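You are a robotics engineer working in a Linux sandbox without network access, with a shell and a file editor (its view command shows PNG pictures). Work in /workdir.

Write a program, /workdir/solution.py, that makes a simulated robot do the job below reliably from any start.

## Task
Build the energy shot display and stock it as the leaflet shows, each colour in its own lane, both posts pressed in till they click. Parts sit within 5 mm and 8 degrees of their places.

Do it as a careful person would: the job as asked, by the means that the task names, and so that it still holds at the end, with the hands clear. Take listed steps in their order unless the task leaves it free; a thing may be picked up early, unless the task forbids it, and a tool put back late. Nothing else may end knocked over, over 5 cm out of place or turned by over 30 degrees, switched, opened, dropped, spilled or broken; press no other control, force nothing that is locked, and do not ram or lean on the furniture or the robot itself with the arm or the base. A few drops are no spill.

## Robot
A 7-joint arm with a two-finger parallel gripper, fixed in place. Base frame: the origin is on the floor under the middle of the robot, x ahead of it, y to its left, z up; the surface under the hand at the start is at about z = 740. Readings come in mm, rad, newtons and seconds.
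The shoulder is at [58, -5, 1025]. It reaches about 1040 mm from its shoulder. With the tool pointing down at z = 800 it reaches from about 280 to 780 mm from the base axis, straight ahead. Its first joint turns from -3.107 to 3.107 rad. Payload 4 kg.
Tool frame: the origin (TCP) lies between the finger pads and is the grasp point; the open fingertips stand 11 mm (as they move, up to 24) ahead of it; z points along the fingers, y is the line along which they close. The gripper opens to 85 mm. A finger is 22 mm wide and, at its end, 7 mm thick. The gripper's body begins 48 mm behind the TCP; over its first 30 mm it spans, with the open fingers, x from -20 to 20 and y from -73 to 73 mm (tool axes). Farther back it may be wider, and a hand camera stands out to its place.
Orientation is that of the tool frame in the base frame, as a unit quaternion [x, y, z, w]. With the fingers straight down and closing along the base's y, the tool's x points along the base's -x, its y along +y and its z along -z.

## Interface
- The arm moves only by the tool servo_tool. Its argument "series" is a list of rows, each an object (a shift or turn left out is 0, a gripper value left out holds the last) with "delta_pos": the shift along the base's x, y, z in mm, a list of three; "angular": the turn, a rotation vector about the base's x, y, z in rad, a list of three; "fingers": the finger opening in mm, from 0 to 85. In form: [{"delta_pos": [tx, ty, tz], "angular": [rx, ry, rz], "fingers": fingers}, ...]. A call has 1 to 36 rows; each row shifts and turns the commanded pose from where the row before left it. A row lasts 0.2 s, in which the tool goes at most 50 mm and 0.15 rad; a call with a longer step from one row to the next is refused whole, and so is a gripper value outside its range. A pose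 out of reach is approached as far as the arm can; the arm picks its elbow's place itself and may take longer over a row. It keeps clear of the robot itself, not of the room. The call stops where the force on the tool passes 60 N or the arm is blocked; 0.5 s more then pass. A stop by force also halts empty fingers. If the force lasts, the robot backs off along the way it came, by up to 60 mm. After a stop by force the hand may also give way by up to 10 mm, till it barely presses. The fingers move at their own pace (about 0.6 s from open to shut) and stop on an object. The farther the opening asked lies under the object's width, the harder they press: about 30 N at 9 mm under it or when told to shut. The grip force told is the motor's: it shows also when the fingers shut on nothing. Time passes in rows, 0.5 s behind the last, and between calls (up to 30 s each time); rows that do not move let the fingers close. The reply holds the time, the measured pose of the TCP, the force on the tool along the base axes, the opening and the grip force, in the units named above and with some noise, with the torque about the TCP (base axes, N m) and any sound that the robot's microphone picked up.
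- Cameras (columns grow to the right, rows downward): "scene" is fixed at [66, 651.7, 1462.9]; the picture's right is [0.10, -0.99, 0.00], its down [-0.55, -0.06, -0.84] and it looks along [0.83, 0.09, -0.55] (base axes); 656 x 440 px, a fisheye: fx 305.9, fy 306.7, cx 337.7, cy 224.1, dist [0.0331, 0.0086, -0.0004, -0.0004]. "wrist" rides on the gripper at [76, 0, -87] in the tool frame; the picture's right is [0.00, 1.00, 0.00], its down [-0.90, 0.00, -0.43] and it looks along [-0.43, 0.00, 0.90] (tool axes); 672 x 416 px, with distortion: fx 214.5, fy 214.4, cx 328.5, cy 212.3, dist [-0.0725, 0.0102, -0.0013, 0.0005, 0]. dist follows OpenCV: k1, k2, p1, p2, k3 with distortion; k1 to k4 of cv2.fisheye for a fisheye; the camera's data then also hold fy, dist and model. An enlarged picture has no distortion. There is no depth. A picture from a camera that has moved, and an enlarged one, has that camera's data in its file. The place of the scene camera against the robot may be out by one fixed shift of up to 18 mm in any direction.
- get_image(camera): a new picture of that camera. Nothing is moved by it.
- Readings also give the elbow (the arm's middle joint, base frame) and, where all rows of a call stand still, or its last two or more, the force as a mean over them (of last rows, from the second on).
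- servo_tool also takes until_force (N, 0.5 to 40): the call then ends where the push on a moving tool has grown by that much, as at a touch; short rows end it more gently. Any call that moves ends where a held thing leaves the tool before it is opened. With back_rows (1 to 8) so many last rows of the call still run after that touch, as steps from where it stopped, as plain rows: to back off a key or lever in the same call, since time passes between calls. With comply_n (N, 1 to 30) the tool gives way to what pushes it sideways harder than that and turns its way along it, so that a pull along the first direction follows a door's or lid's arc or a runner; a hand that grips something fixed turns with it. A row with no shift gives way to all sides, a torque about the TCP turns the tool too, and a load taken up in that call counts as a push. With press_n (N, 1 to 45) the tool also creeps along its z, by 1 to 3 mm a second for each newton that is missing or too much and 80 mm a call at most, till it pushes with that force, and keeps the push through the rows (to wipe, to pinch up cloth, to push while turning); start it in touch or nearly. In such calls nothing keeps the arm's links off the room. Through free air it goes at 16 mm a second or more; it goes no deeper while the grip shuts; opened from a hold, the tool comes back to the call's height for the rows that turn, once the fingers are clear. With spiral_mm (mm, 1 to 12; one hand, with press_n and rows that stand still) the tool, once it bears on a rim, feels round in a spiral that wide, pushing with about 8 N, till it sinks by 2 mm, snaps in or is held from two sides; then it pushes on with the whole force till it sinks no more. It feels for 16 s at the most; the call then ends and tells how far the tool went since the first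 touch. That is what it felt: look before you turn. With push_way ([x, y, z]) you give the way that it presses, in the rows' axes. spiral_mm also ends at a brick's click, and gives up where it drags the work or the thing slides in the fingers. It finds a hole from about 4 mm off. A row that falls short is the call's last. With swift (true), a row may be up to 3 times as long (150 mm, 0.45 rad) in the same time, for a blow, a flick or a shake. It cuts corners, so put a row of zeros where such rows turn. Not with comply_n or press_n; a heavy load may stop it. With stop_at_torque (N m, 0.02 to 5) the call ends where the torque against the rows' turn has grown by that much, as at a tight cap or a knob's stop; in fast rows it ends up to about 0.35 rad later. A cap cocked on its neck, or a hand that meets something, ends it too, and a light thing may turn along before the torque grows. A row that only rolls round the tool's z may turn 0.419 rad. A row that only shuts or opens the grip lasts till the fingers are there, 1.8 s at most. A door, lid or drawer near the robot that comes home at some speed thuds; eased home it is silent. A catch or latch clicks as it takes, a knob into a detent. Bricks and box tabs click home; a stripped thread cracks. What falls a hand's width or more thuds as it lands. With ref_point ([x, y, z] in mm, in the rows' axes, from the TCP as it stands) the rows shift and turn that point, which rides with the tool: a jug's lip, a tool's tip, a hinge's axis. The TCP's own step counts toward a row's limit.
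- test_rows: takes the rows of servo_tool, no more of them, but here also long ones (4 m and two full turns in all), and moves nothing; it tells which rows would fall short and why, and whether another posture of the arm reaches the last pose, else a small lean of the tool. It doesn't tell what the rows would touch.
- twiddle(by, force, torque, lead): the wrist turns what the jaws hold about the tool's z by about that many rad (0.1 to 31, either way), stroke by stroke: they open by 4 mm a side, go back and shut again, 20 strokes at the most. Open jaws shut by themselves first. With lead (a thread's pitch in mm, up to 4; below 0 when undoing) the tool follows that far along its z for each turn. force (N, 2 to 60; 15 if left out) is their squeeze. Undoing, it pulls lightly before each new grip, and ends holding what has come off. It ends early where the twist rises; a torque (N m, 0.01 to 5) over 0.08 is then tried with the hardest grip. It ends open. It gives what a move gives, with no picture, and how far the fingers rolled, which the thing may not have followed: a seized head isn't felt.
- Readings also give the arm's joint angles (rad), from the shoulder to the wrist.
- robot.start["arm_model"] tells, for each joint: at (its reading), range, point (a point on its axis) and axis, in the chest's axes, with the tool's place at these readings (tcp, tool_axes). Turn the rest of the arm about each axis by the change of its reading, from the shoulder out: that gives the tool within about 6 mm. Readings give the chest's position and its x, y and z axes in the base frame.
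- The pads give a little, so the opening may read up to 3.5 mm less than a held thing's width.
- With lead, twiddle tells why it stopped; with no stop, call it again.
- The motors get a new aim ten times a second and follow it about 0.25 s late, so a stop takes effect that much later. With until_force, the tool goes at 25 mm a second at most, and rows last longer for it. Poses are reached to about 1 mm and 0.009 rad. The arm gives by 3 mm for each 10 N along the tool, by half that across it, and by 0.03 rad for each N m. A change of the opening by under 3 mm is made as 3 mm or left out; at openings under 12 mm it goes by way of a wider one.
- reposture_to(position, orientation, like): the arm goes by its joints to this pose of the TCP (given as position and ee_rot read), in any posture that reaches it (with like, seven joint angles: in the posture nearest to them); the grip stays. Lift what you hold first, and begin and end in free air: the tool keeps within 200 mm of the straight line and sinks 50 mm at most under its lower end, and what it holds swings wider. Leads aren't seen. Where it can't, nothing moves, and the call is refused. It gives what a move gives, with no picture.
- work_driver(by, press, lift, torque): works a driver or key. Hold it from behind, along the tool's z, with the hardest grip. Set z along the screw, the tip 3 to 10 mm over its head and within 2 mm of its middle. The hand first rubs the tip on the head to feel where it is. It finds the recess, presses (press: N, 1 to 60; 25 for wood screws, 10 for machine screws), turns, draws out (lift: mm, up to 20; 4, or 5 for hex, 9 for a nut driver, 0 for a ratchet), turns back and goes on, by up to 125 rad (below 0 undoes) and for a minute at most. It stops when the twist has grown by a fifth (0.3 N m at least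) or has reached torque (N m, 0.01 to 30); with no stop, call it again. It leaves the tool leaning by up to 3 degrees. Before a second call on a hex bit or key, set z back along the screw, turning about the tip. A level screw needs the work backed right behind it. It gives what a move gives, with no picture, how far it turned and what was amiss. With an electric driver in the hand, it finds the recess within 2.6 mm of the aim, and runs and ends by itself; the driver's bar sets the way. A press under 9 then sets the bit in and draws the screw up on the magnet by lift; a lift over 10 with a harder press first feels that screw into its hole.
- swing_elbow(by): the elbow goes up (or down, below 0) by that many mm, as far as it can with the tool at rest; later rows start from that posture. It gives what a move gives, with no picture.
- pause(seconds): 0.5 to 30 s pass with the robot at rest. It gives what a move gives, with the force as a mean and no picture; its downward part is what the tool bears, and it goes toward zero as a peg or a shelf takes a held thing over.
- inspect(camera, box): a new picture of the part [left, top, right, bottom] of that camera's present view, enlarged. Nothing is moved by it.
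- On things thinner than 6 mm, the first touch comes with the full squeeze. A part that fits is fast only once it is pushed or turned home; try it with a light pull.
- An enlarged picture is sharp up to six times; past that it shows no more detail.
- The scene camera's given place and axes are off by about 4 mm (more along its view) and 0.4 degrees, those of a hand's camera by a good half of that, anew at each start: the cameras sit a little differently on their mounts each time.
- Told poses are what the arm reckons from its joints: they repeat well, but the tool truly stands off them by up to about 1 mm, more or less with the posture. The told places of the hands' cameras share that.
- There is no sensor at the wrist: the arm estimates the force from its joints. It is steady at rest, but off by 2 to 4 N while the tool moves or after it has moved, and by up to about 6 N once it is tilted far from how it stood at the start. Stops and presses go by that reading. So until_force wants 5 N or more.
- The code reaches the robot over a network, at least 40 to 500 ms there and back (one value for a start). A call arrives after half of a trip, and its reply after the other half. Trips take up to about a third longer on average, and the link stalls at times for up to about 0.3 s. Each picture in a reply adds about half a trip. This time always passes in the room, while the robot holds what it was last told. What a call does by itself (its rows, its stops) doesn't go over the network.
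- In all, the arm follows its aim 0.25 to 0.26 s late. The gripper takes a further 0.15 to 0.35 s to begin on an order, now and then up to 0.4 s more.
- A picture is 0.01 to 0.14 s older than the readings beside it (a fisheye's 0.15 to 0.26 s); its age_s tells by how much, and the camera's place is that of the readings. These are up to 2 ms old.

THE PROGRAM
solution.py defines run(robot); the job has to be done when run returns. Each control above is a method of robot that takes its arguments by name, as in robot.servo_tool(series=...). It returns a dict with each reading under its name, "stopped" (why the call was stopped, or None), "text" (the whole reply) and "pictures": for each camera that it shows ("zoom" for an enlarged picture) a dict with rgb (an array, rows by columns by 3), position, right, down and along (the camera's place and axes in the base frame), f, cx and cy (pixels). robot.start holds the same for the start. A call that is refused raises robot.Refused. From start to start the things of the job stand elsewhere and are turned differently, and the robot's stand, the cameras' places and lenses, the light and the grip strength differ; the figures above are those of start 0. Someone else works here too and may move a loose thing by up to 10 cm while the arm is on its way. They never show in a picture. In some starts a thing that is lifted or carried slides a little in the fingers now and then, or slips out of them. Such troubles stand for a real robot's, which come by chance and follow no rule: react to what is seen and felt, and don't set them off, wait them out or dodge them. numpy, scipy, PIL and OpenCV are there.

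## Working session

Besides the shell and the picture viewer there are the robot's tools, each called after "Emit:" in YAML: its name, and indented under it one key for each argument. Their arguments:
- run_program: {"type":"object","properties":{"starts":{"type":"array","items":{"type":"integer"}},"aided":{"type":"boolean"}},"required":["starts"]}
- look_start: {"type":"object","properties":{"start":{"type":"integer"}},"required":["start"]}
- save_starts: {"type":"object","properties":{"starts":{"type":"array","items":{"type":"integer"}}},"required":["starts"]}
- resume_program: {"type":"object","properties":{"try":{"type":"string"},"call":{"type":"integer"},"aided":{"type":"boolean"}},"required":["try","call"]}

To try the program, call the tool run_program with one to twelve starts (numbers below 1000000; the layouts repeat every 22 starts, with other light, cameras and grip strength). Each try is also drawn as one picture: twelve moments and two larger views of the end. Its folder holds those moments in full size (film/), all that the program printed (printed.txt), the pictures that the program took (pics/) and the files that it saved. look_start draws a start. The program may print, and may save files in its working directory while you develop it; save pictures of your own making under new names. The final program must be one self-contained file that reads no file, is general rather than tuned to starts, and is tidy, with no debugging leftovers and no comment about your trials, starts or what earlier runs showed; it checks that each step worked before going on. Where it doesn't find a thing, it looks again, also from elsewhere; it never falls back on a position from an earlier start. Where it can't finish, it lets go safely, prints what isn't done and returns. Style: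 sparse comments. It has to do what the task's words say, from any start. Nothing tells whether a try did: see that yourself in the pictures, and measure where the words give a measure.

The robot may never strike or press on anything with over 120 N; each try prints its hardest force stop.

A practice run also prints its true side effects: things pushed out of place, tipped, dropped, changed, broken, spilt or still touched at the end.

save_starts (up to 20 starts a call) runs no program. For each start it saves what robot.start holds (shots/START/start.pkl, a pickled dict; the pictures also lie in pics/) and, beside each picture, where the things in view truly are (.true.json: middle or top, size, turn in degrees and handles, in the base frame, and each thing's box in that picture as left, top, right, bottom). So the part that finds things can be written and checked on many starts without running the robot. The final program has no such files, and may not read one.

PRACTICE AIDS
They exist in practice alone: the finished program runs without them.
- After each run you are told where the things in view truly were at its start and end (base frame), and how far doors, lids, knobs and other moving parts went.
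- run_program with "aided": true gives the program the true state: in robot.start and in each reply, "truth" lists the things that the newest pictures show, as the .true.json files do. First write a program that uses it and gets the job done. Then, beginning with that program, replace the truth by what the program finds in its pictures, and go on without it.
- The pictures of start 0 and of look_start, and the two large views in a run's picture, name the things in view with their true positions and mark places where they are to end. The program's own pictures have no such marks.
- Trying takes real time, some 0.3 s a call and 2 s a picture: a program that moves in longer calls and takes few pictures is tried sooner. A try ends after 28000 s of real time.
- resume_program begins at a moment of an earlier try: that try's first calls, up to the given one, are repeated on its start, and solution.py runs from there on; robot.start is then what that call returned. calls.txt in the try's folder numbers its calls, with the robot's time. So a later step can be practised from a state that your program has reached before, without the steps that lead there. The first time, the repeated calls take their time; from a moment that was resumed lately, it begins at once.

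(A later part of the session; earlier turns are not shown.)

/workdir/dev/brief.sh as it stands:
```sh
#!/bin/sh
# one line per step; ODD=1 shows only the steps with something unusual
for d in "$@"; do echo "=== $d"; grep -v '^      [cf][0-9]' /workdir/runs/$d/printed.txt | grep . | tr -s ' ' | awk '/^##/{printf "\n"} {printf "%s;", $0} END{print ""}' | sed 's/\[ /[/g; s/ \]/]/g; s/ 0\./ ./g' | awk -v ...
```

Emit:
run_program:
  starts: [46,49,50,51,52,53,54,55]

```text
start 46: the program ran to its end; ended at 923 s after 396 calls; force stops 0; side effects: none; picture: runs/024_start46/film.png
truly, at the start (base frame, mm): display foot middle [427.0, 307.0, 751.0], turned -48.0 degrees; lane divider middle [153.0, 610.0, 770.0], turned 57.0 degrees; lane divider middle [195.0, 583.0, 770.0], turned 57.0 degrees; lane divider middle [237.0, 556.0, 770.0], turned 57.0 degrees; lane divider middle [279.0, 528.0, 770.0], turned 57.0 degrees; yellow panel middle [279.0, 666.0, 783.0], turned -33.0 degrees; header sign middle [307.0, 164.0, 762.0], turned -50.0 degrees; orange price tag middle [137.0, 448.0, 767.0], turned -33.0 degrees; orange shot bottle middle [835.0, 53.0, 784.0], turned -56.0 degrees; orange shot bottle middle [540.0, 148.0, 784.0], turned -142.0 degrees; orange shot bottle middle [613.0, 389.0, 784.0], turned -174.0 degrees; green price tag middle [230.0, 429.0, 767.0], turned -33.0 degrees; green shot bottle middle [461.0, 58.0, 784.0], turned 176.0 degrees; green shot bottle middle [740.0, 5.0, 784.0], turned -104.0 degrees; green shot bottle middle [636.0, 184.0, 784.0], turned 82.0 degrees; purple price tag middle [82.0, 525.0, 767.0], turned -33.0 degrees
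truly, at the end (base frame, mm): display foot middle [427.0, 307.0, 751.0], turned -48.0 degrees; lane divider middle [505.0, 216.0, 771.0], turned 42.0 degrees; lane divider middle [451.0, 275.0, 771.0], turned 42.0 degrees; lane divider middle [398.0, 334.0, 771.0], turned 42.0 degrees; lane divider middle [344.0, 395.0, 771.0], turned 42.0 degrees; yellow panel middle [486.0, 360.0, 784.0], turned -48.0 degrees; header sign middle [493.0, 366.0, 903.0], turned -48.0 degrees; orange price tag middle [307.0, 306.0, 768.0], turned 132.0 degrees; orange shot bottle middle [336.0, 334.0, 790.0], turned 16.0 degrees; orange shot bottle middle [370.0, 365.0, 790.0], turned -25.0 degrees; orange shot bottle middle [405.0, 395.0, 790.0], turned 153.0 degrees; green price tag middle [360.0, 247.0, 768.0], turned 132.0 degrees; green shot bottle middle [425.0, 304.0, 790.0], turned 112.0 degrees; green shot bottle middle [390.0, 275.0, 790.0], turned -106.0 degrees; green shot bottle middle [459.0, 336.0, 790.0], turned 79.0 degrees; purple price tag middle [413.0, 188.0, 768.0], turned 132.0 degrees
                                                                                                                                                                                                                                                                                                                                                                                                                                                                                                                                                                                                                                                                                                                                                                                                                                                                                                                                                                                                                                                                                                                                                                                                                                                                                                                                       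                                                                                                                                                                                                                                                                                                                                                                                                                                                                                                                                                                                                                                                                                                                                                                                                                                                                                                                                                                                                                                                                                                                                                                                                                                                           .

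start 49: the program ran to its end; ended at 913 s after 375 calls; force stops 0; side effects: none; picture: runs/024_start49/film.png
truly, at the start (base frame, mm): display foot middle [500.0, 115.0, 763.0], turned -173.0 degrees; lane divider middle [490.0, 563.0, 782.0], turned 6.0 degrees; lane divider middle [495.0, 513.0, 782.0], turned 6.0 degrees; lane divider middle [500.0, 464.0, 782.0], turned 6.0 degrees; lane divider middle [505.0, 414.0, 782.0], turned 6.0 degrees; yellow panel middle [612.0, 500.0, 795.0], turned -84.0 degrees; header sign middle [315.0, 126.0, 774.0], turned -83.0 degrees; orange price tag middle [353.0, 474.0, 779.0], turned -84.0 degrees; orange shot bottle middle [619.0, -238.0, 796.0], turned -111.0 degrees; orange shot bottle middle [323.0, -92.0, 796.0], turned -12.0 degrees; orange shot bottle middle [399.0, -155.0, 796.0], turned 115.0 degrees; green price tag middle [397.0, 390.0, 779.0], turned -84.0 degrees; green shot bottle middle [389.0, -87.0, 796.0], turned 177.0 degrees; green shot bottle middle [626.0, -33.0, 796.0], turned 24.0 degrees; green shot bottle middle [720.0, -29.0, 796.0], turned -139.0 degrees; purple price tag middle [379.0, 565.0, 779.0], turned -84.0 degrees
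truly, at the end (base frame, mm): display foot middle [500.0, 115.0, 763.0], turned -173.0 degrees; lane divider middle [380.0, 106.0, 783.0], turned 97.0 degrees; lane divider middle [460.0, 115.0, 783.0], turned 97.0 degrees; lane divider middle [540.0, 124.0, 783.0], turned 97.0 degrees; lane divider middle [619.0, 133.0, 783.0], turned 97.0 degrees; yellow panel middle [509.0, 38.0, 796.0], turned 7.0 degrees; header sign middle [511.0, 28.0, 915.0], turned -173.0 degrees; orange price tag middle [569.0, 214.0, 780.0], turned 7.0 degrees; orange shot bottle middle [575.0, 175.0, 802.0], turned -59.0 degrees; orange shot bottle middle [579.0, 128.0, 802.0], turned 10.0 degrees; orange shot bottle middle [585.0, 83.0, 802.0], turned -163.0 degrees; green price tag middle [490.0, 205.0, 780.0], turned 7.0 degrees; green shot bottle middle [500.0, 119.0, 802.0], turned -131.0 degrees; green shot bottle middle [506.0, 74.0, 802.0], turned 91.0 degrees; green shot bottle middle [495.0, 165.0, 802.0], turned -87.0 degrees; purple price tag middle [410.0, 195.0, 780.0], turned 7.0 degrees
                                                                                                                                                                                                                                                                                                                                                                                                                                                                                                                                                                                                                                                                                                                                                                                                                                                                                                                                                                                                                                                                                                                                                                                                                                                                                                                                                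                                                                                                                                                                                                                                                                                                                                                                                                                                                                                                                                                                                                                                                                                                                                                                                                                                                                                                                                                                                                                                                                                                                                                                                                                                                  .

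start 50: the program ran to its end; ended at 852 s after 376 calls; force stops 0; side effects: none; picture: runs/024_start50/film.png
truly, at the start (base frame, mm): display foot middle [646.0, 48.0, 757.0], turned 5.0 degrees; lane divider middle [468.0, 453.0, 776.0], turned -4.0 degrees; lane divider middle [464.0, 403.0, 776.0], turned -4.0 degrees; lane divider middle [460.0, 353.0, 776.0], turned -4.0 degrees; lane divider middle [456.0, 303.0, 776.0], turned -4.0 degrees; yellow panel middle [577.0, 369.0, 789.0], turned -94.0 degrees; header sign middle [308.0, 8.0, 768.0], turned -87.0 degrees; orange price tag middle [317.0, 389.0, 773.0], turned -94.0 degrees; orange shot bottle middle [449.0, 179.0, 790.0], turned 22.0 degrees; orange shot bottle middle [565.0, -199.0, 790.0], turned -37.0 degrees; orange shot bottle middle [532.0, -365.0, 790.0], turned -61.0 degrees; green price tag middle [346.0, 298.0, 773.0], turned -94.0 degrees; green shot bottle middle [731.0, -178.0, 790.0], turned 121.0 degrees; green shot bottle middle [425.0, -24.0, 790.0], turned -124.0 degrees; green shot bottle middle [456.0, -415.0, 790.0], turned 6.0 degrees; purple price tag middle [359.0, 474.0, 773.0], turned -94.0 degrees
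truly, at the end (base frame, mm): display foot middle [646.0, 48.0, 757.0], turned 5.0 degrees; lane divider middle [766.0, 54.0, 777.0], turned -85.0 degrees; lane divider middle [687.0, 47.0, 777.0], turned -85.0 degrees; lane divider middle [606.0, 40.0, 777.0], turned -85.0 degrees; lane divider middle [527.0, 33.0, 777.0], turned -85.0 degrees; yellow panel middle [640.0, 126.0, 790.0], turned -175.0 degrees; header sign middle [640.0, 135.0, 909.0], turned -175.0 degrees; orange price tag middle [574.0, -49.0, 774.0], turned -175.0 degrees; orange shot bottle middle [567.0, 37.0, 796.0], turned -3.0 degrees; orange shot bottle middle [563.0, 83.0, 796.0], turned 28.0 degrees; orange shot bottle middle [570.0, -8.0, 796.0], turned -52.0 degrees; green price tag middle [654.0, -42.0, 774.0], turned -175.0 degrees; green shot bottle middle [651.0, -2.0, 796.0], turned -159.0 degrees; green shot bottle middle [647.0, 44.0, 796.0], turned -44.0 degrees; green shot bottle middle [643.0, 89.0, 796.0], turned -4.0 degrees; purple price tag middle [734.0, -35.0, 774.0], turned -175.0 degrees
                                                                                                                                                                                                                                                                                                                                                                                                                                                                                                                                                                                                                                                                                                                                                                                                                                                                                                                                                                                                                                                                                                                                                                                                                                                                                                                                            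                                                                                                                                                                                                                                                                                                                                                                                                                                                                                                                                                                                                                                                                                                                                                                                                                                                                                                                                                                                                                                                                                                                                                                                                                                                      .

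start 51: the program ran to its end; ended at 818 s after 374 calls; force stops 0; side effects: none; picture: runs/024_start51/film.png
truly, at the start (base frame, mm): display foot middle [508.0, 32.0, 760.0], turned 91.0 degrees; lane divider middle [513.0, 421.0, 779.0], turned -12.0 degrees; lane divider middle [502.0, 372.0, 779.0], turned -12.0 degrees; lane divider middle [491.0, 324.0, 779.0], turned -12.0 degrees; lane divider middle [481.0, 275.0, 779.0], turned -12.0 degrees; yellow panel middle [609.0, 323.0, 792.0], turned -102.0 degrees; header sign middle [334.0, -5.0, 771.0], turned -96.0 degrees; orange price tag middle [355.0, 379.0, 776.0], turned -102.0 degrees; orange shot bottle middle [268.0, -125.0, 793.0], turned 100.0 degrees; orange shot bottle middle [381.0, -181.0, 793.0], turned -26.0 degrees; orange shot bottle middle [691.0, -436.0, 793.0], turned -123.0 degrees; green price tag middle [370.0, 286.0, 776.0], turned -102.0 degrees; green shot bottle middle [659.0, -133.0, 793.0], turned -116.0 degrees; green shot bottle middle [501.0, -171.0, 793.0], turned -130.0 degrees; green shot bottle middle [690.0, -354.0, 793.0], turned -106.0 degrees; purple price tag middle [408.0, 458.0, 776.0], turned -102.0 degrees
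truly, at the end (base frame, mm): display foot middle [508.0, 32.0, 760.0], turned 91.0 degrees; lane divider middle [510.0, 153.0, 780.0], turned 1.0 degrees; lane divider middle [511.0, 73.0, 780.0], turned 1.0 degrees; lane divider middle [513.0, -8.0, 780.0], turned 1.0 degrees; lane divider middle [514.0, -87.0, 780.0], turned 1.0 degrees; yellow panel middle [428.0, 31.0, 793.0], turned -89.0 degrees; header sign middle [421.0, 31.0, 912.0], turned -89.0 degrees; orange price tag middle [600.0, -46.0, 777.0], turned -89.0 degrees; orange shot bottle middle [513.0, -47.0, 799.0], turned 27.0 degrees; orange shot bottle middle [468.0, -47.0, 799.0], turned -40.0 degrees; orange shot bottle middle [559.0, -46.0, 799.0], turned -93.0 degrees; green price tag middle [598.0, 34.0, 777.0], turned -89.0 degrees; green shot bottle middle [467.0, 31.0, 799.0], turned -130.0 degrees; green shot bottle middle [512.0, 32.0, 799.0], turned -24.0 degrees; green shot bottle middle [558.0, 33.0, 799.0], turned -45.0 degrees; purple price tag middle [596.0, 115.0, 777.0], turned -89.0 degrees
                                                                                                                                                                                                                                                                                                                                                                                                                                                                                                                                                                                                                                                                                                                                                                                                                                                                                                                                                                                                                                                                                                                                                                                                                                                                                                                                                    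                                                                                                                                                                                                                                                                                                                                                                                                                                                                                                                                                                                                                                                                                                                                                                                                                                                                                                                                                                                                                                                                                                                                                                                                                                              .

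start 52: the program ran to its end; ended at 884 s after 386 calls; force stops 0; side effects: none; picture: runs/024_start52/film.png
truly, at the start (base frame, mm): display foot middle [347.0, 443.0, 762.0], turned -40.0 degrees; lane divider middle [22.0, 741.0, 781.0], turned 52.0 degrees; lane divider middle [62.0, 710.0, 781.0], turned 52.0 degrees; lane divider middle [101.0, 679.0, 781.0], turned 52.0 degrees; lane divider middle [140.0, 648.0, 781.0], turned 52.0 degrees; yellow panel middle [152.0, 784.0, 794.0], turned -38.0 degrees; header sign middle [186.0, 351.0, 773.0], turned -54.0 degrees; orange price tag middle [-9.0, 580.0, 778.0], turned -38.0 degrees; orange shot bottle middle [568.0, 373.0, 795.0], turned 116.0 degrees; orange shot bottle middle [580.0, 272.0, 795.0], turned -21.0 degrees; orange shot bottle middle [590.0, 591.0, 795.0], turned -23.0 degrees; green price tag middle [82.0, 553.0, 778.0], turned -38.0 degrees; green shot bottle middle [428.0, 173.0, 795.0], turned -79.0 degrees; green shot bottle middle [579.0, 175.0, 795.0], turned 166.0 degrees; green shot bottle middle [726.0, 365.0, 795.0], turned -178.0 degrees; purple price tag middle [-56.0, 662.0, 778.0], turned -38.0 degrees
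truly, at the end (base frame, mm): display foot middle [347.0, 443.0, 762.0], turned -40.0 degrees; lane divider middle [437.0, 364.0, 782.0], turned 50.0 degrees; lane divider middle [375.0, 415.0, 782.0], turned 50.0 degrees; lane divider middle [314.0, 466.0, 782.0], turned 50.0 degrees; lane divider middle [252.0, 516.0, 782.0], turned 50.0 degrees; yellow panel middle [396.0, 503.0, 795.0], turned 140.0 degrees; header sign middle [403.0, 511.0, 915.0], turned -39.0 degrees; orange price tag middle [227.0, 425.0, 779.0], turned 140.0 degrees; orange shot bottle middle [313.0, 526.0, 801.0], turned 91.0 degrees; orange shot bottle middle [283.0, 491.0, 801.0], turned 74.0 degrees; orange shot bottle middle [253.0, 455.0, 801.0], turned -47.0 degrees; green price tag middle [290.0, 374.0, 779.0], turned 140.0 degrees; green shot bottle middle [344.0, 441.0, 801.0], turned 31.0 degrees; green shot bottle middle [373.0, 476.0, 801.0], turned -114.0 degrees; green shot bottle middle [314.0, 405.0, 801.0], turned -128.0 degrees; purple price tag middle [351.0, 323.0, 779.0], turned 140.0 degrees
                                                                                                                                                                                                                                                                                                                                                                                                                                                                                                                                                                                                                                                                                                                                                                                                                                                                                                                                                                                                                                                                                                                                                                                                                                                                                                                                       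                                                                                                                                                                                                                                                                                                                                                                                                                                                                                                                                                                                                                                                                                                                                                                                                                                                                                                                                                                                                                                                                                                                                                                                                                                                           .

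start 53: the program ran to its end; ended at 984 s after 373 calls; force stops 0; side effects: none; picture: runs/024_start53/film.png
truly, at the start (base frame, mm): display foot middle [395.0, 395.0, 753.0], turned -51.0 degrees; lane divider middle [162.0, 723.0, 772.0], turned 32.0 degrees; lane divider middle [188.0, 681.0, 772.0], turned 32.0 degrees; lane divider middle [214.0, 638.0, 772.0], turned 32.0 degrees; lane divider middle [241.0, 595.0, 772.0], turned 32.0 degrees; yellow panel middle [299.0, 720.0, 785.0], turned -58.0 degrees; header sign middle [342.0, 200.0, 764.0], turned 129.0 degrees; orange price tag middle [78.0, 583.0, 769.0], turned -58.0 degrees; orange shot bottle middle [559.0, 130.0, 786.0], turned -105.0 degrees; orange shot bottle middle [583.0, 44.0, 786.0], turned -111.0 degrees; orange shot bottle middle [614.0, 227.0, 786.0], turned -34.0 degrees; green price tag middle [154.0, 527.0, 769.0], turned -58.0 degrees; green shot bottle middle [743.0, 271.0, 786.0], turned 179.0 degrees; green shot bottle middle [552.0, -61.0, 786.0], turned 41.0 degrees; green shot bottle middle [502.0, 520.0, 786.0], turned -39.0 degrees; purple price tag middle [61.0, 677.0, 769.0], turned -58.0 degrees
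truly, at the end (base frame, mm): display foot middle [395.0, 395.0, 753.0], turned -51.0 degrees; lane divider middle [467.0, 299.0, 773.0], turned 39.0 degrees; lane divider middle [417.0, 362.0, 773.0], turned 39.0 degrees; lane divider middle [367.0, 424.0, 773.0], turned 39.0 degrees; lane divider middle [317.0, 486.0, 773.0], turned 39.0 degrees; yellow panel middle [455.0, 444.0, 786.0], turned 129.0 degrees; header sign middle [464.0, 450.0, 905.0], turned -51.0 degrees; orange price tag middle [274.0, 401.0, 770.0], turned 129.0 degrees; orange shot bottle middle [341.0, 455.0, 792.0], turned 84.0 degrees; orange shot bottle middle [378.0, 484.0, 792.0], turned -117.0 degrees; orange shot bottle middle [305.0, 427.0, 792.0], turned 35.0 degrees; green price tag middle [324.0, 339.0, 770.0], turned 129.0 degrees; green shot bottle middle [356.0, 365.0, 792.0], turned -142.0 degrees; green shot bottle middle [391.0, 393.0, 792.0], turned 170.0 degrees; green shot bottle middle [427.0, 422.0, 792.0], turned -15.0 degrees; purple price tag middle [374.0, 276.0, 770.0], turned 129.0 degrees
                                                                                                                                                                                                                                                                                                                                                                                                                                                                                                                                                                                                                                                                                                                                                                                                                                                                                                                                                                                                                                                                                                                                                                                                                                                                                                                                      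                                                                                                                                                                                                                                                                                                                                                                                                                                                                                                                                                                                                                                                                                                                                                                                                                                                                                                                                                                                                                                                                                                                                                                                                                                                            .

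start 54: the program ran to its end; ended at 876 s after 375 calls; force stops 0; side effects: none; picture: runs/024_start54/film.png
truly, at the start (base frame, mm): display foot middle [406.0, 397.0, 747.0], turned -44.0 degrees; lane divider middle [158.0, 694.0, 766.0], turned 30.0 degrees; lane divider middle [183.0, 651.0, 766.0], turned 30.0 degrees; lane divider middle [209.0, 608.0, 766.0], turned 30.0 degrees; lane divider middle [234.0, 565.0, 766.0], turned 30.0 degrees; yellow panel middle [295.0, 688.0, 779.0], turned -60.0 degrees; header sign middle [284.0, 219.0, 758.0], turned -49.0 degrees; orange price tag middle [71.0, 556.0, 763.0], turned -60.0 degrees; orange shot bottle middle [814.0, 331.0, 780.0], turned -159.0 degrees; orange shot bottle middle [598.0, -16.0, 780.0], turned -141.0 degrees; orange shot bottle middle [714.0, 210.0, 780.0], turned 157.0 degrees; green price tag middle [146.0, 498.0, 763.0], turned -60.0 degrees; green shot bottle middle [521.0, 222.0, 780.0], turned -165.0 degrees; green shot bottle middle [432.0, 82.0, 780.0], turned 164.0 degrees; green shot bottle middle [712.0, -61.0, 780.0], turned 150.0 degrees; purple price tag middle [57.0, 650.0, 763.0], turned -60.0 degrees
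truly, at the end (base frame, mm): display foot middle [406.0, 397.0, 747.0], turned -44.0 degrees; lane divider middle [490.0, 311.0, 767.0], turned 46.0 degrees; lane divider middle [432.0, 366.0, 767.0], turned 46.0 degrees; lane divider middle [375.0, 422.0, 767.0], turned 46.0 degrees; lane divider middle [317.0, 478.0, 767.0], turned 46.0 degrees; yellow panel middle [461.0, 452.0, 780.0], turned 136.0 degrees; header sign middle [468.0, 460.0, 899.0], turned -44.0 degrees; orange price tag middle [286.0, 387.0, 764.0], turned 136.0 degrees; orange shot bottle middle [314.0, 417.0, 786.0], turned -173.0 degrees; orange shot bottle middle [346.0, 450.0, 786.0], turned 10.0 degrees; orange shot bottle middle [377.0, 482.0, 786.0], turned 128.0 degrees; green price tag middle [344.0, 332.0, 764.0], turned 136.0 degrees; green shot bottle middle [436.0, 428.0, 786.0], turned -118.0 degrees; green shot bottle middle [403.0, 394.0, 786.0], turned -30.0 degrees; green shot bottle middle [371.0, 361.0, 786.0], turned -149.0 degrees; purple price tag middle [401.0, 276.0, 764.0], turned 136.0 degrees
                                                                                                                                                                                                                                                                                                                                                                                                                                                                                                                                                                                                                                                                                                                                                                                                                                                                                                                                                                                                                                                                                                                                                                                                                                                                                                                                    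                                                                                                                                                                                                                                                                                                                                                                                                                                                                                                                                                                                                                                                                                                                                                                                                                                                                                                                                                                                                                                                                                                                                                                                                                                                              .

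start 55: the program ran to its end; ended at 5155 s after 2873 calls; force stops 0; side effects: none; picture: runs/024_start55/film.png
truly, at the start (base frame, mm): display foot middle [497.0, -30.0, 744.0], turned -84.0 degrees; lane divider middle [483.0, 393.0, 763.0], turned 10.0 degrees; lane divider middle [492.0, 344.0, 763.0], turned 10.0 degrees; lane divider middle [501.0, 295.0, 763.0], turned 10.0 degrees; lane divider middle [510.0, 246.0, 763.0], turned 10.0 degrees; yellow panel middle [609.0, 340.0, 776.0], turned -80.0 degrees; header sign middle [325.0, -104.0, 755.0], turned -85.0 degrees; orange price tag middle [354.0, 293.0, 760.0], turned -80.0 degrees; orange shot bottle middle [653.0, -314.0, 777.0], turned 129.0 degrees; orange shot bottle middle [347.0, -400.0, 777.0], turned -97.0 degrees; orange shot bottle middle [525.0, -300.0, 777.0], turned -31.0 degrees; green price tag middle [404.0, 213.0, 760.0], turned -80.0 degrees; green shot bottle middle [545.0, -383.0, 777.0], turned -36.0 degrees; green shot bottle middle [493.0, -231.0, 777.0], turned 17.0 degrees; green shot bottle middle [604.0, -485.0, 777.0], turned 168.0 degrees; purple price tag middle [372.0, 386.0, 760.0], turned -80.0 degrees
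truly, at the end (base frame, mm): display foot middle [500.0, -26.0, 744.0], turned -82.0 degrees; lane divider middle [513.0, -146.0, 764.0], turned 8.0 degrees; lane divider middle [501.0, -67.0, 764.0], turned 8.0 degrees; lane divider middle [491.0, 13.0, 764.0], turned 8.0 degrees; lane divider middle [479.0, 92.0, 764.0], turned 8.0 degrees; yellow panel middle [577.0, -16.0, 777.0], turned 98.0 degrees; header sign middle [537.0, -309.0, 755.0], turned -30.0 degrees; orange price tag middle [399.0, 40.0, 761.0], turned 98.0 degrees; orange shot bottle middle [439.0, 46.0, 783.0], turned -148.0 degrees; orange shot bottle middle [485.0, 53.0, 783.0], turned 76.0 degrees; orange shot bottle middle [530.0, 58.0, 783.0], turned -39.0 degrees; green price tag middle [411.0, -39.0, 761.0], turned 98.0 degrees; green shot bottle middle [542.0, -21.0, 783.0], turned 17.0 degrees; green shot bottle middle [496.0, -27.0, 783.0], turned -36.0 degrees; green shot bottle middle [451.0, -33.0, 783.0], turned -108.0 degrees; purple price tag middle [422.0, -118.0, 761.0], turned 98.0 degrees
                                                                                                                                                                                                                                                                                                                                                                                                                                                                                                                                                                                                                                                                                                                                                                                                                                                                                                                                                                                                                                                                                                                                                                                                                                                                                                                                                 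                                                                                                                                                                                                                                                                                                                                                                                                                                                                                                                                                                                                                                                                                                                                                                                                                                                                                                                                                                                                                                                                                                                                                                                                                                                 .
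```

```bash
cd /workdir && ODD=1 dev/brief.sh $(cd runs; ls -d 024_*)
```

```text
=== 024_start46
## c331 grey post; st .57; po .54; fo .63; po .47; down [0.2 -0.3 -20.6]; press True;
## c348 grey post; st .50; po .49; fo .68; po .51; down [0.1 -0. -21.]; press True; REVIEW c366 black foot; fo .87; at [428. 308. 751.] [0. . 1.];
## c376 red header; he .96; touch .8; he .96; down [-0.5 . -15.7];The display is built and stocked.;cpu 73 clock 923.0; .;
=== 024_start49
## c158 purple bottle; bo .73; fo .75; bo .47; down [0.6 . -21.9];
## c355 red header; he .99; touch .9; he .98; down [0.6 .3 -16.];The display is built and stocked.;cpu 67 clock 912.8; .;
=== 024_start50
## c327 grey post; st .85; po .80; fo .69; po .47; down [-0.1 -0.3 -20.8]; press True; REVIEW c345 black foot; fo .94; at [646. 48. 757.] [0. . 1.];
## c355 red header; he .97; touch 1.3; he .99; down [0.4 -0.8 -15.8];The display is built and stocked.;cpu 66 clock 852.0; .;
=== 024_start51
## c354 red header; he .97; touch .5; he .97; down [0.1 -0.4 -16.1];The display is built and stocked.;cpu 64 clock 817.9; .;
=== 024_start52
## c157 purple bottle; bo .59; fo .88; bo .39; down [0. .4 -17.7]; touch -4.4; fo .86; bo .70; down [-0.3 -0.2 -22.];
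## c214 purple bottle; bo .61; fo .92; bo .41; down [0.2 -0.5 -21.9];
## c259 purple bottle; bo .71; fo .82; bo .45; down [0.5 -0. -21.9];
## c366 red header; he .98 d1.2; touch .2; he .96; down [-0.5 -0.6 -15.6];The display is built and stocked.;cpu 69 clock 883.8; .;
=== 024_start53
## c353 red header; he .99; touch .5; he .98; down [-0.6 -0. -15.6];The display is built and stocked.;cpu 69 clock 983.4; .;
=== 024_start54
## c355 red header; he .99; touch .9; he 1.00; down [-0.6 -0.1 -15.5];The display is built and stocked.;cpu 68 clock 875.7; .;
=== 024_start55
## c232 green bottle; bo .76 d1.3; fo .91; bo .49; down [0.6 -0.2 -21.9];
## c351 red header; he .76; touch 6.6; he .46; down [3.9 .4 3.6];red header: there is nothing to be felt beside its seat; looking again; SETDOWN c376 [0. . 1. 730.]; he .71 d2.3; REVIEW c382 red header; he .94 d2.8; at [540. -310. 755.] [0. . 1.]; he .99; touch 1.0; he .98; down [-0.2 -0.2 .2]; touch -0.2; he .99; down [-0.3 .2 
```

```bash
cd /workdir && wc -l dev/src/* && ls runs | tail -20
```

```text
  327 dev/src/a_geometry.py
  329 dev/src/b_vision.py
  125 dev/src/bb_fallen.py
  213 dev/src/c_arm.py
  226 dev/src/d_bench.py
  179 dev/src/e_plan.py
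  311 dev/src/f_job.py
 1710 total
019_start45
019_start47
019_start48
020_start1
020_start10
020_start4
021_start4
022_start10
023_start11
023_start14
023_start19
023_start5
024_start46
024_start49
024_start50
024_start51
024_start52
024_start53
024_start54
024_start55
```

```bash
cd /workdir && cat dev/src/f_job.py
```

```text
# ---------------------------------------------------------------- seating a part

NUDGES = np.vstack([np.zeros((2, 3)), ring(1.2, count=4), ring(2.2, count=8)[1::2], ring(2.6, count=2)])


class Seating:
    """Brings the part in the hand home to a pose in the foot. The seat is the level frame under it there."""

    def __init__(self, bench, goal):
        self.bench, self.arm, self.foot, self.part = bench, bench.arm, bench.foot, bench.arm.load
        self.depth = PIN_LENGTH if self.part.kind == "header" else FOOT_TOP - SEAT_FLOOR
        home = Thing(self.part.kind, self.part.colour, inv(self.foot.pose) @ goal)
        self.seat = flat(*home.middle[:2], home.corners[:, 2].min(), heading(home.pose[:, 1]) - np.pi / 2)
        self.rest = inv(self.seat) @ home.pose

    @property
    def mouth(self):
        return raised(self.foot.pose @ self.seat, self.depth)

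    @property
    def offset(self):
        return inv(self.mouth) @ self.part.pose @ inv(self.rest)

    @property
    def height(self):
        return self.offset[2, 3]

    @property
    def clicked(self):
        return self.part.kind == "post" and any(word in self.arm.sounds for word in ("snap", "click"))

    def tool(self, height, offset=np.eye(4)):
        return raised(self.mouth, height) @ offset @ self.rest @ inv(self.part.local)

    def approach(self):
        high = max(self.bench.table + 115 - self.mouth[2, 3], 35)
        self.bench.go(leaned_into_reach(self.tool(high)))
        fit = Fit([self.arm.look()], self.foot, self.bench.things, on_table(3, 0.02), (4, 2, 1))
        if fit.count > 250 and fit.support > 0.5:
            self.foot.pose = fit.pose
        elif fit.count > 250 or fit.support < 0.25:
            self.bench.review(self.foot)
            self.bench.go(leaned_into_reach(self.tool(high)))
        self.arm.move(self.tool(25), speed=5, until_force=12)

    def aim(self, doubt):
        """Sees the seat and the part in one picture, so that the camera's errors cancel."""
        view = self.arm.look(np.vstack([self.part.corners, apply(self.mouth, ring(40))]))
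        if self.part.kind != "header":
            self.bench.confirm([view], self.foot, on_table(1, 0.004), (2, 1, 0.6), self.mouth)
        across = self.arm.pose[:3, 1]
        pivot = flat(*self.arm.pose[:3, 3], heading(across) + np.pi / 2)
        self.bench.confirm([view], self.part, (doubt, 0.3, 0, 0, 0.015, 0), (2 * doubt, 1.5, 0.6), pivot)

    def touch(self):
        """Sets the part down beside its seat, which levels it in the fingers and tells how far it hangs."""
        beside = flat(11, 0) if self.part.kind == "header" else flat(0, 6)
        self.arm.move(self.tool(self.height, beside), speed=5, rest=0)
        force = 15 if self.part.kind in LONG else 7
        if not self.arm.follow(straight(self.arm.aim, self.tool(-16, beside)), speed=2, until_force=force):
            raise Trouble("there is nothing to be felt beside its seat")
        self.part.pose = self.mouth @ flat(*self.offset[:2, 3], 0, heading(self.offset[:, 0])) @ self.rest
        self.arm.move(self.tool(6, beside), speed=5, rest=0)
        self.arm.move(self.tool(14), speed=5)

    def way_in(self, nudge):
        """A long plate goes in with one corner first, which then slides to the slot's end."""
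        stages = [self.tool(10, nudge), self.tool(-self.depth - 8, nudge)]
        if self.part.kind in ("panel", "divider"):
            half = np.abs(self.rest[0, :3]) @ self.part.shape.size / 2

            def tipped(side, height, shift):
                tilt = turned_about(flat(side * shift, 0), (side * half, 0, 0), (0, side * 4 / half, 0))
                return self.tool(height, nudge @ tilt)

            first = max((-1, 1), key=lambda side: reach_left(tipped(side, 0, 0)))
            stages[:1] = [tipped(first, *stage) for stage in ((8, -2.5), (-3, -2.5), (-5, 1.5), (-10, 1.2))]
            stages.insert(-1, self.tool(-12, nudge))
        return [self.tool(self.height - 1, nudge)] + [p for a, b in zip(stages, stages[1:]) for p in straight(a, b)]

    def lower(self, nudge):
        """Whether the part went all the way down; a mere brush on the way is pushed past."""
        path = self.way_in(nudge)
        for _ in range(4):
            before = self.arm.pose[2, 3]
            stopped = self.arm.follow([pose for pose in path if pose[2, 3] < before - 0.5], speed=2, until_force=8)
            if abs(self.height + self.depth) < 3 or self.clicked:
                return True
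            if not stopped or before - self.arm.pose[2, 3] < 0.7 or self.height > 2:
                break
        return False

    def press(self):
        for force in (16, 26, 36, 45, 45, 45):
            if not self.clicked:
                self.arm.servo([{}] * 6, press_n=force, push_way=[0, 0, -1])
        return self.clicked

    def run(self):
        kind = self.part.kind
        for attempt, nudge in enumerate(NUDGES * (1.6 if kind == "header" else 1)):
            self.approach()
            self.arm.sounds = ""
            if attempt or kind in LONG:
                self.touch()
            self.aim(2.5 if attempt or kind in LONG else 1)
            if self.lower(frame(nudge)) and (kind != "post" or self.press()):
                self.arm.unload(self.foot)
                self.part.local = self.seat @ self.rest
                return
            self.arm.move(raised(self.arm.aim, self.depth + 8), speed=6, rest=0)
        raise Trouble("it doesn't go in")


# ---------------------------------------------------------------- the job

# Where the foot and the rack can be pulled by: the web between two wells, and a divider. Tool, width, opening.
HANDLES = {"foot": (upright_tool((40, DIVIDER_ROW, FOOT_TOP + 5), np.pi / 2), 51.5, 68),
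           "rack": (upright_tool((25, 10.2, 55), np.pi / 2), 5, 24)}

Step = namedtuple("Step", "kind colour seat")


class Job:
    def __init__(self, robot):
        self.arm = Arm(robot)
        self.bench = Bench(self.arm)
        self.steps, self.grip = None, None

    def leaflet_steps(self):
        lanes = self.bench.lanes.items()
        return ([Step("panel", "yellow", PANEL_SEAT)]
                + [Step("divider", "white", seat) for seat in DIVIDER_SEATS]
                + [Step("bottle", colour, flat(x, y, SEAT_FLOOR)) for y in WELL_ROWS for colour, x in lanes]
                + [Step("tag", colour, flat(x, TAG_ROW, SEAT_FLOOR)) for colour, x in lanes]
                + [Step("post", "grey", flat(x, POST_ROW, SEAT_FLOOR)) for x in POST_HOLES]
                + [Step("header", "red", flat(0, POST_ROW, SEAT_FLOOR + SHAPES["post"].size[2] - PIN_LENGTH))])

    def parts_for(self, step):
        parts = [t for t in self.bench.things if (t.kind, t.colour) == step[:2] and t.holder is not self.bench.foot]
        return sorted(parts, key=lambda part: radius_of(part.middle))

    def plans_for(self, part, step, ways=()):
        return route(self.bench, part, part.pose, twins(part.kind, self.bench.foot.pose @ step.seat), ways)

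    def close_on(self, tool, width):
        """Goes in gently; the fingertips may come to rest a little short, on what the part lies on."""
        arm = self.arm
        if arm.follow(arm.way_to(tool), speed=5, until_force=10):
            arm.move(raised(arm.aim, 1), speed=2)
        if norm(arm.pose[:3, 3] - tool[:3, 3]) > 6 or norm(turn_between(arm.pose, tool)) > 0.05:
            raise Trouble("the fingers don't get round it")
        arm.grip(max(width - 10, 0))
        if not (arm.gripping and -4.5 < arm.gap - width < 2.5):
            raise Trouble("the fingers didn't get it")

    def pull_needed(self, holder):
        """The least shift of the foot or the rack that brings the long parts and their seats into reach."""
        bench, home = self.bench, holder.pose

        def lacking(shift):
            holder.pose = frame(shift + 4 * unit((holder.middle - SHOULDER) * (1, 1, 0))) @ home
            count = sum(not self.plans_for(self.parts_for(step)[-1], step) for step in self.steps if step.kind in LONG)
            holder.pose = home
            return count

        riders = [t for t in bench.things if holder in (t, t.holder)]
        shifts = [apply(flat(0, 0, 0, bearing(holder.middle) + angle), (-length, 0, 0))
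                  for length, angle in product((22, 42, 80, 140) if lacking(0) else (), (0, -0.6, 0.6))]
        return min([np.zeros(3)] + [s for s in shifts if bench.clearance(holder.skin + s + 5 * UP, riders) > 4],
                   key=lacking)

    def pull(self, holder, shift):
        arm, (handle, width, opening) = self.arm, HANDLES[holder.kind]
        handle = min(twins(holder.kind, handle), key=lambda tool: reach_cost(holder.pose @ tool))
        self.bench.go(leaned_into_reach(raised(holder.pose @ handle, 50)), opening)
        if self.bench.confirm([arm.look()], holder, on_table(4, 0.02)):
            self.close_on(holder.pose @ handle, width)
            arm.move(frame(shift) @ arm.aim, speed=4)
            holder.pose = frame(shift) @ holder.pose

    def bring_into_reach(self, holder):
        for _ in range(4):
            shift = self.pull_needed(holder)
            if not shift.any():
                return
            goal = holder.middle + shift
            try:
                self.pull(holder, shift)
            except Trouble as trouble:
                print(f"{holder}: {trouble}; looking again")
            self.arm.grip(HANDLES[holder.kind][2])
            self.bench.review(holder)
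            if norm(holder.middle - goal) < 5:
                return

    def take(self, plan):
        arm, bench, part, grip = self.arm, self.bench, plan.part, plan.grip
        part.pose, self.grip = plan.start, grip
        bench.go(leaned_into_reach(backed_off(part.pose @ grip.tool, grip.approach)), grip.opening)
        views = [arm.look()]
        held = part.holder and bench.confirm(views, part.holder, on_table(4, 0.02))
        if part.holder is bench.foot:
            slot = flat(*part.middle[:2], bench.table + FOOT_TOP / 2)
            bench.confirm(views, part, (1, 1, 0, 0.08, 0.08, 0.01), (14, 9, 5, 3, 1.5), slot)
        elif not (bench.confirm(views, part, on_table(0.5, 0.01) if held else on_table(4, 0.03)) or held):
            raise Trouble("it isn't where it was")
        arm.move(backed_off(part.pose @ grip.tool, grip.approach - 12))
        self.close_on(part.pose @ grip.tool, grip.width)
        part.hand_to(arm)
        part.local, arm.load = frame((part.local @ grip.tool)[:3, 3] * (1, 0, 1)) @ inv(grip.tool), part
        arm.move(raised(arm.aim, 30), speed=6, rest=0)

    def set_down(self, goal):
        arm, part = self.arm, self.arm.load
        self.bench.go(leaned_into_reach(raised(goal @ inv(part.local), 32)))
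        self.bench.confirm([arm.look(part.corners)], part, (2, 0.3, 2, 0.03, 0.06, 0), (8, 4, 2, 1), arm.pose, 0.35)
        tool = goal @ inv(part.local)
        arm.follow(straight(arm.aim, raised(tool, 12)) + [raised(tool, -10)], speed=2, until_force=6)
        arm.unload(None)
        part.pose = goal

    def put(self, goal):
        if on_foot(self.bench, self.arm.load, goal) and abs(goal[2, 1]) < 0.5:
            Seating(self.bench, goal).run()
        else:
            self.set_down(goal)
        self.arm.grip(self.grip.release)
        self.arm.follow(self.arm.way_to(backed_off(self.arm.aim, 30)), speed=10, rest=0)

    def empty_hand(self):
        """Sets the part in the hand, if there is one, on a free spot of the table."""
        bench, part = self.bench, self.arm.load
        if part:
            goals = resting_places(bench, part, "upright") + resting_places(bench, part, "lying")
            _, goal = cheapest(goals, self.grip, np.inf, partial(putting_cost, bench, part, self.grip, True))
            if goal is None:
                raise Impasse(f"there is no room to put the {part} down")
            self.put(goal)
        elif self.arm.squeeze > 2:
            self.arm.grip(min(self.arm.gap + 16, 85))

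    def drag_out(self, part):
        arm, gap = self.arm, 26 if part.kind == "bottle" else 12
        tool, shift = way_out(self.bench, part, gap)
        self.bench.go(backed_off(tool, 25), gap)
        if arm.follow(straight(arm.aim, backed_off(tool, -20)), speed=2, until_force=6):
            arm.follow(straight(arm.aim, frame(shift) @ arm.aim), speed=5, press_n=7)

    def next_moves(self, parts, step, misses):
        """Plans that seat one of the parts, maybe by way of the table; each missed grip brings another approach."""
        rising = [("upright",)] + [("on end",), ("on end", "upright")] * (step.kind in LONG)
        laid = [("lying", *ways) for ways in rising[-2:]]
        choices = [()] + (rising + laid, laid + rising, [])[misses % 3]
        return handiest(self.plans_for(part, step, ways) for ways, part in product(choices, parts))

    def fill(self, step):
        parts, misses, in_doubt = self.parts_for(step), 0, False
        for _ in range(16):
            try:
                if in_doubt:
                    self.empty_hand()
                    self.bench.review(parts[0])
                plans = self.next_moves(parts, step, misses)
                misses, in_doubt = misses + 1 if len(plans) > 1 else 0, not plans
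                if not plans:
                    self.drag_out(parts[0])
                    continue
                parts = [plans[0].part]
                self.take(plans[0])
                misses = 0
                self.put(plans[0].goal)
                if len(plans) == 1:
                    return
            except Trouble as trouble:
                print(f"{parts[0]}: {trouble}; looking again")
                in_doubt = True
        raise Impasse("too many attempts failed")

    def work(self):
        self.bench.survey()
        self.steps = self.leaflet_steps()
        for holder in self.bench.things:
            if holder.kind in HANDLES:
                self.bring_into_reach(holder)
        while self.steps:
            if self.steps[0].kind == "header":
                self.bench.review(self.bench.foot)
            self.fill(self.steps[0])
            del self.steps[0]

    def withdraw(self):
        self.empty_hand()
        angle = bearing(self.arm.pose[:3, 3])
        self.bench.go(upright_tool(around_base(400, angle, self.bench.table + 320), angle), 85)


def run(robot):
    job = Job(robot)
    try:
        job.work()
        print("The display is built and stocked.")
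    except (Trouble, Impasse, robot.Refused) as trouble:
        left = ", ".join(f"{step.colour} {step.kind}" for step in job.steps or ()) or "the whole display"
        print(f"Not done: {left} ({trouble})")
    try:
        job.withdraw()
    except (Trouble, Impasse, robot.Refused) as trouble:
        print(f"The hand couldn't withdraw: {trouble}")
```

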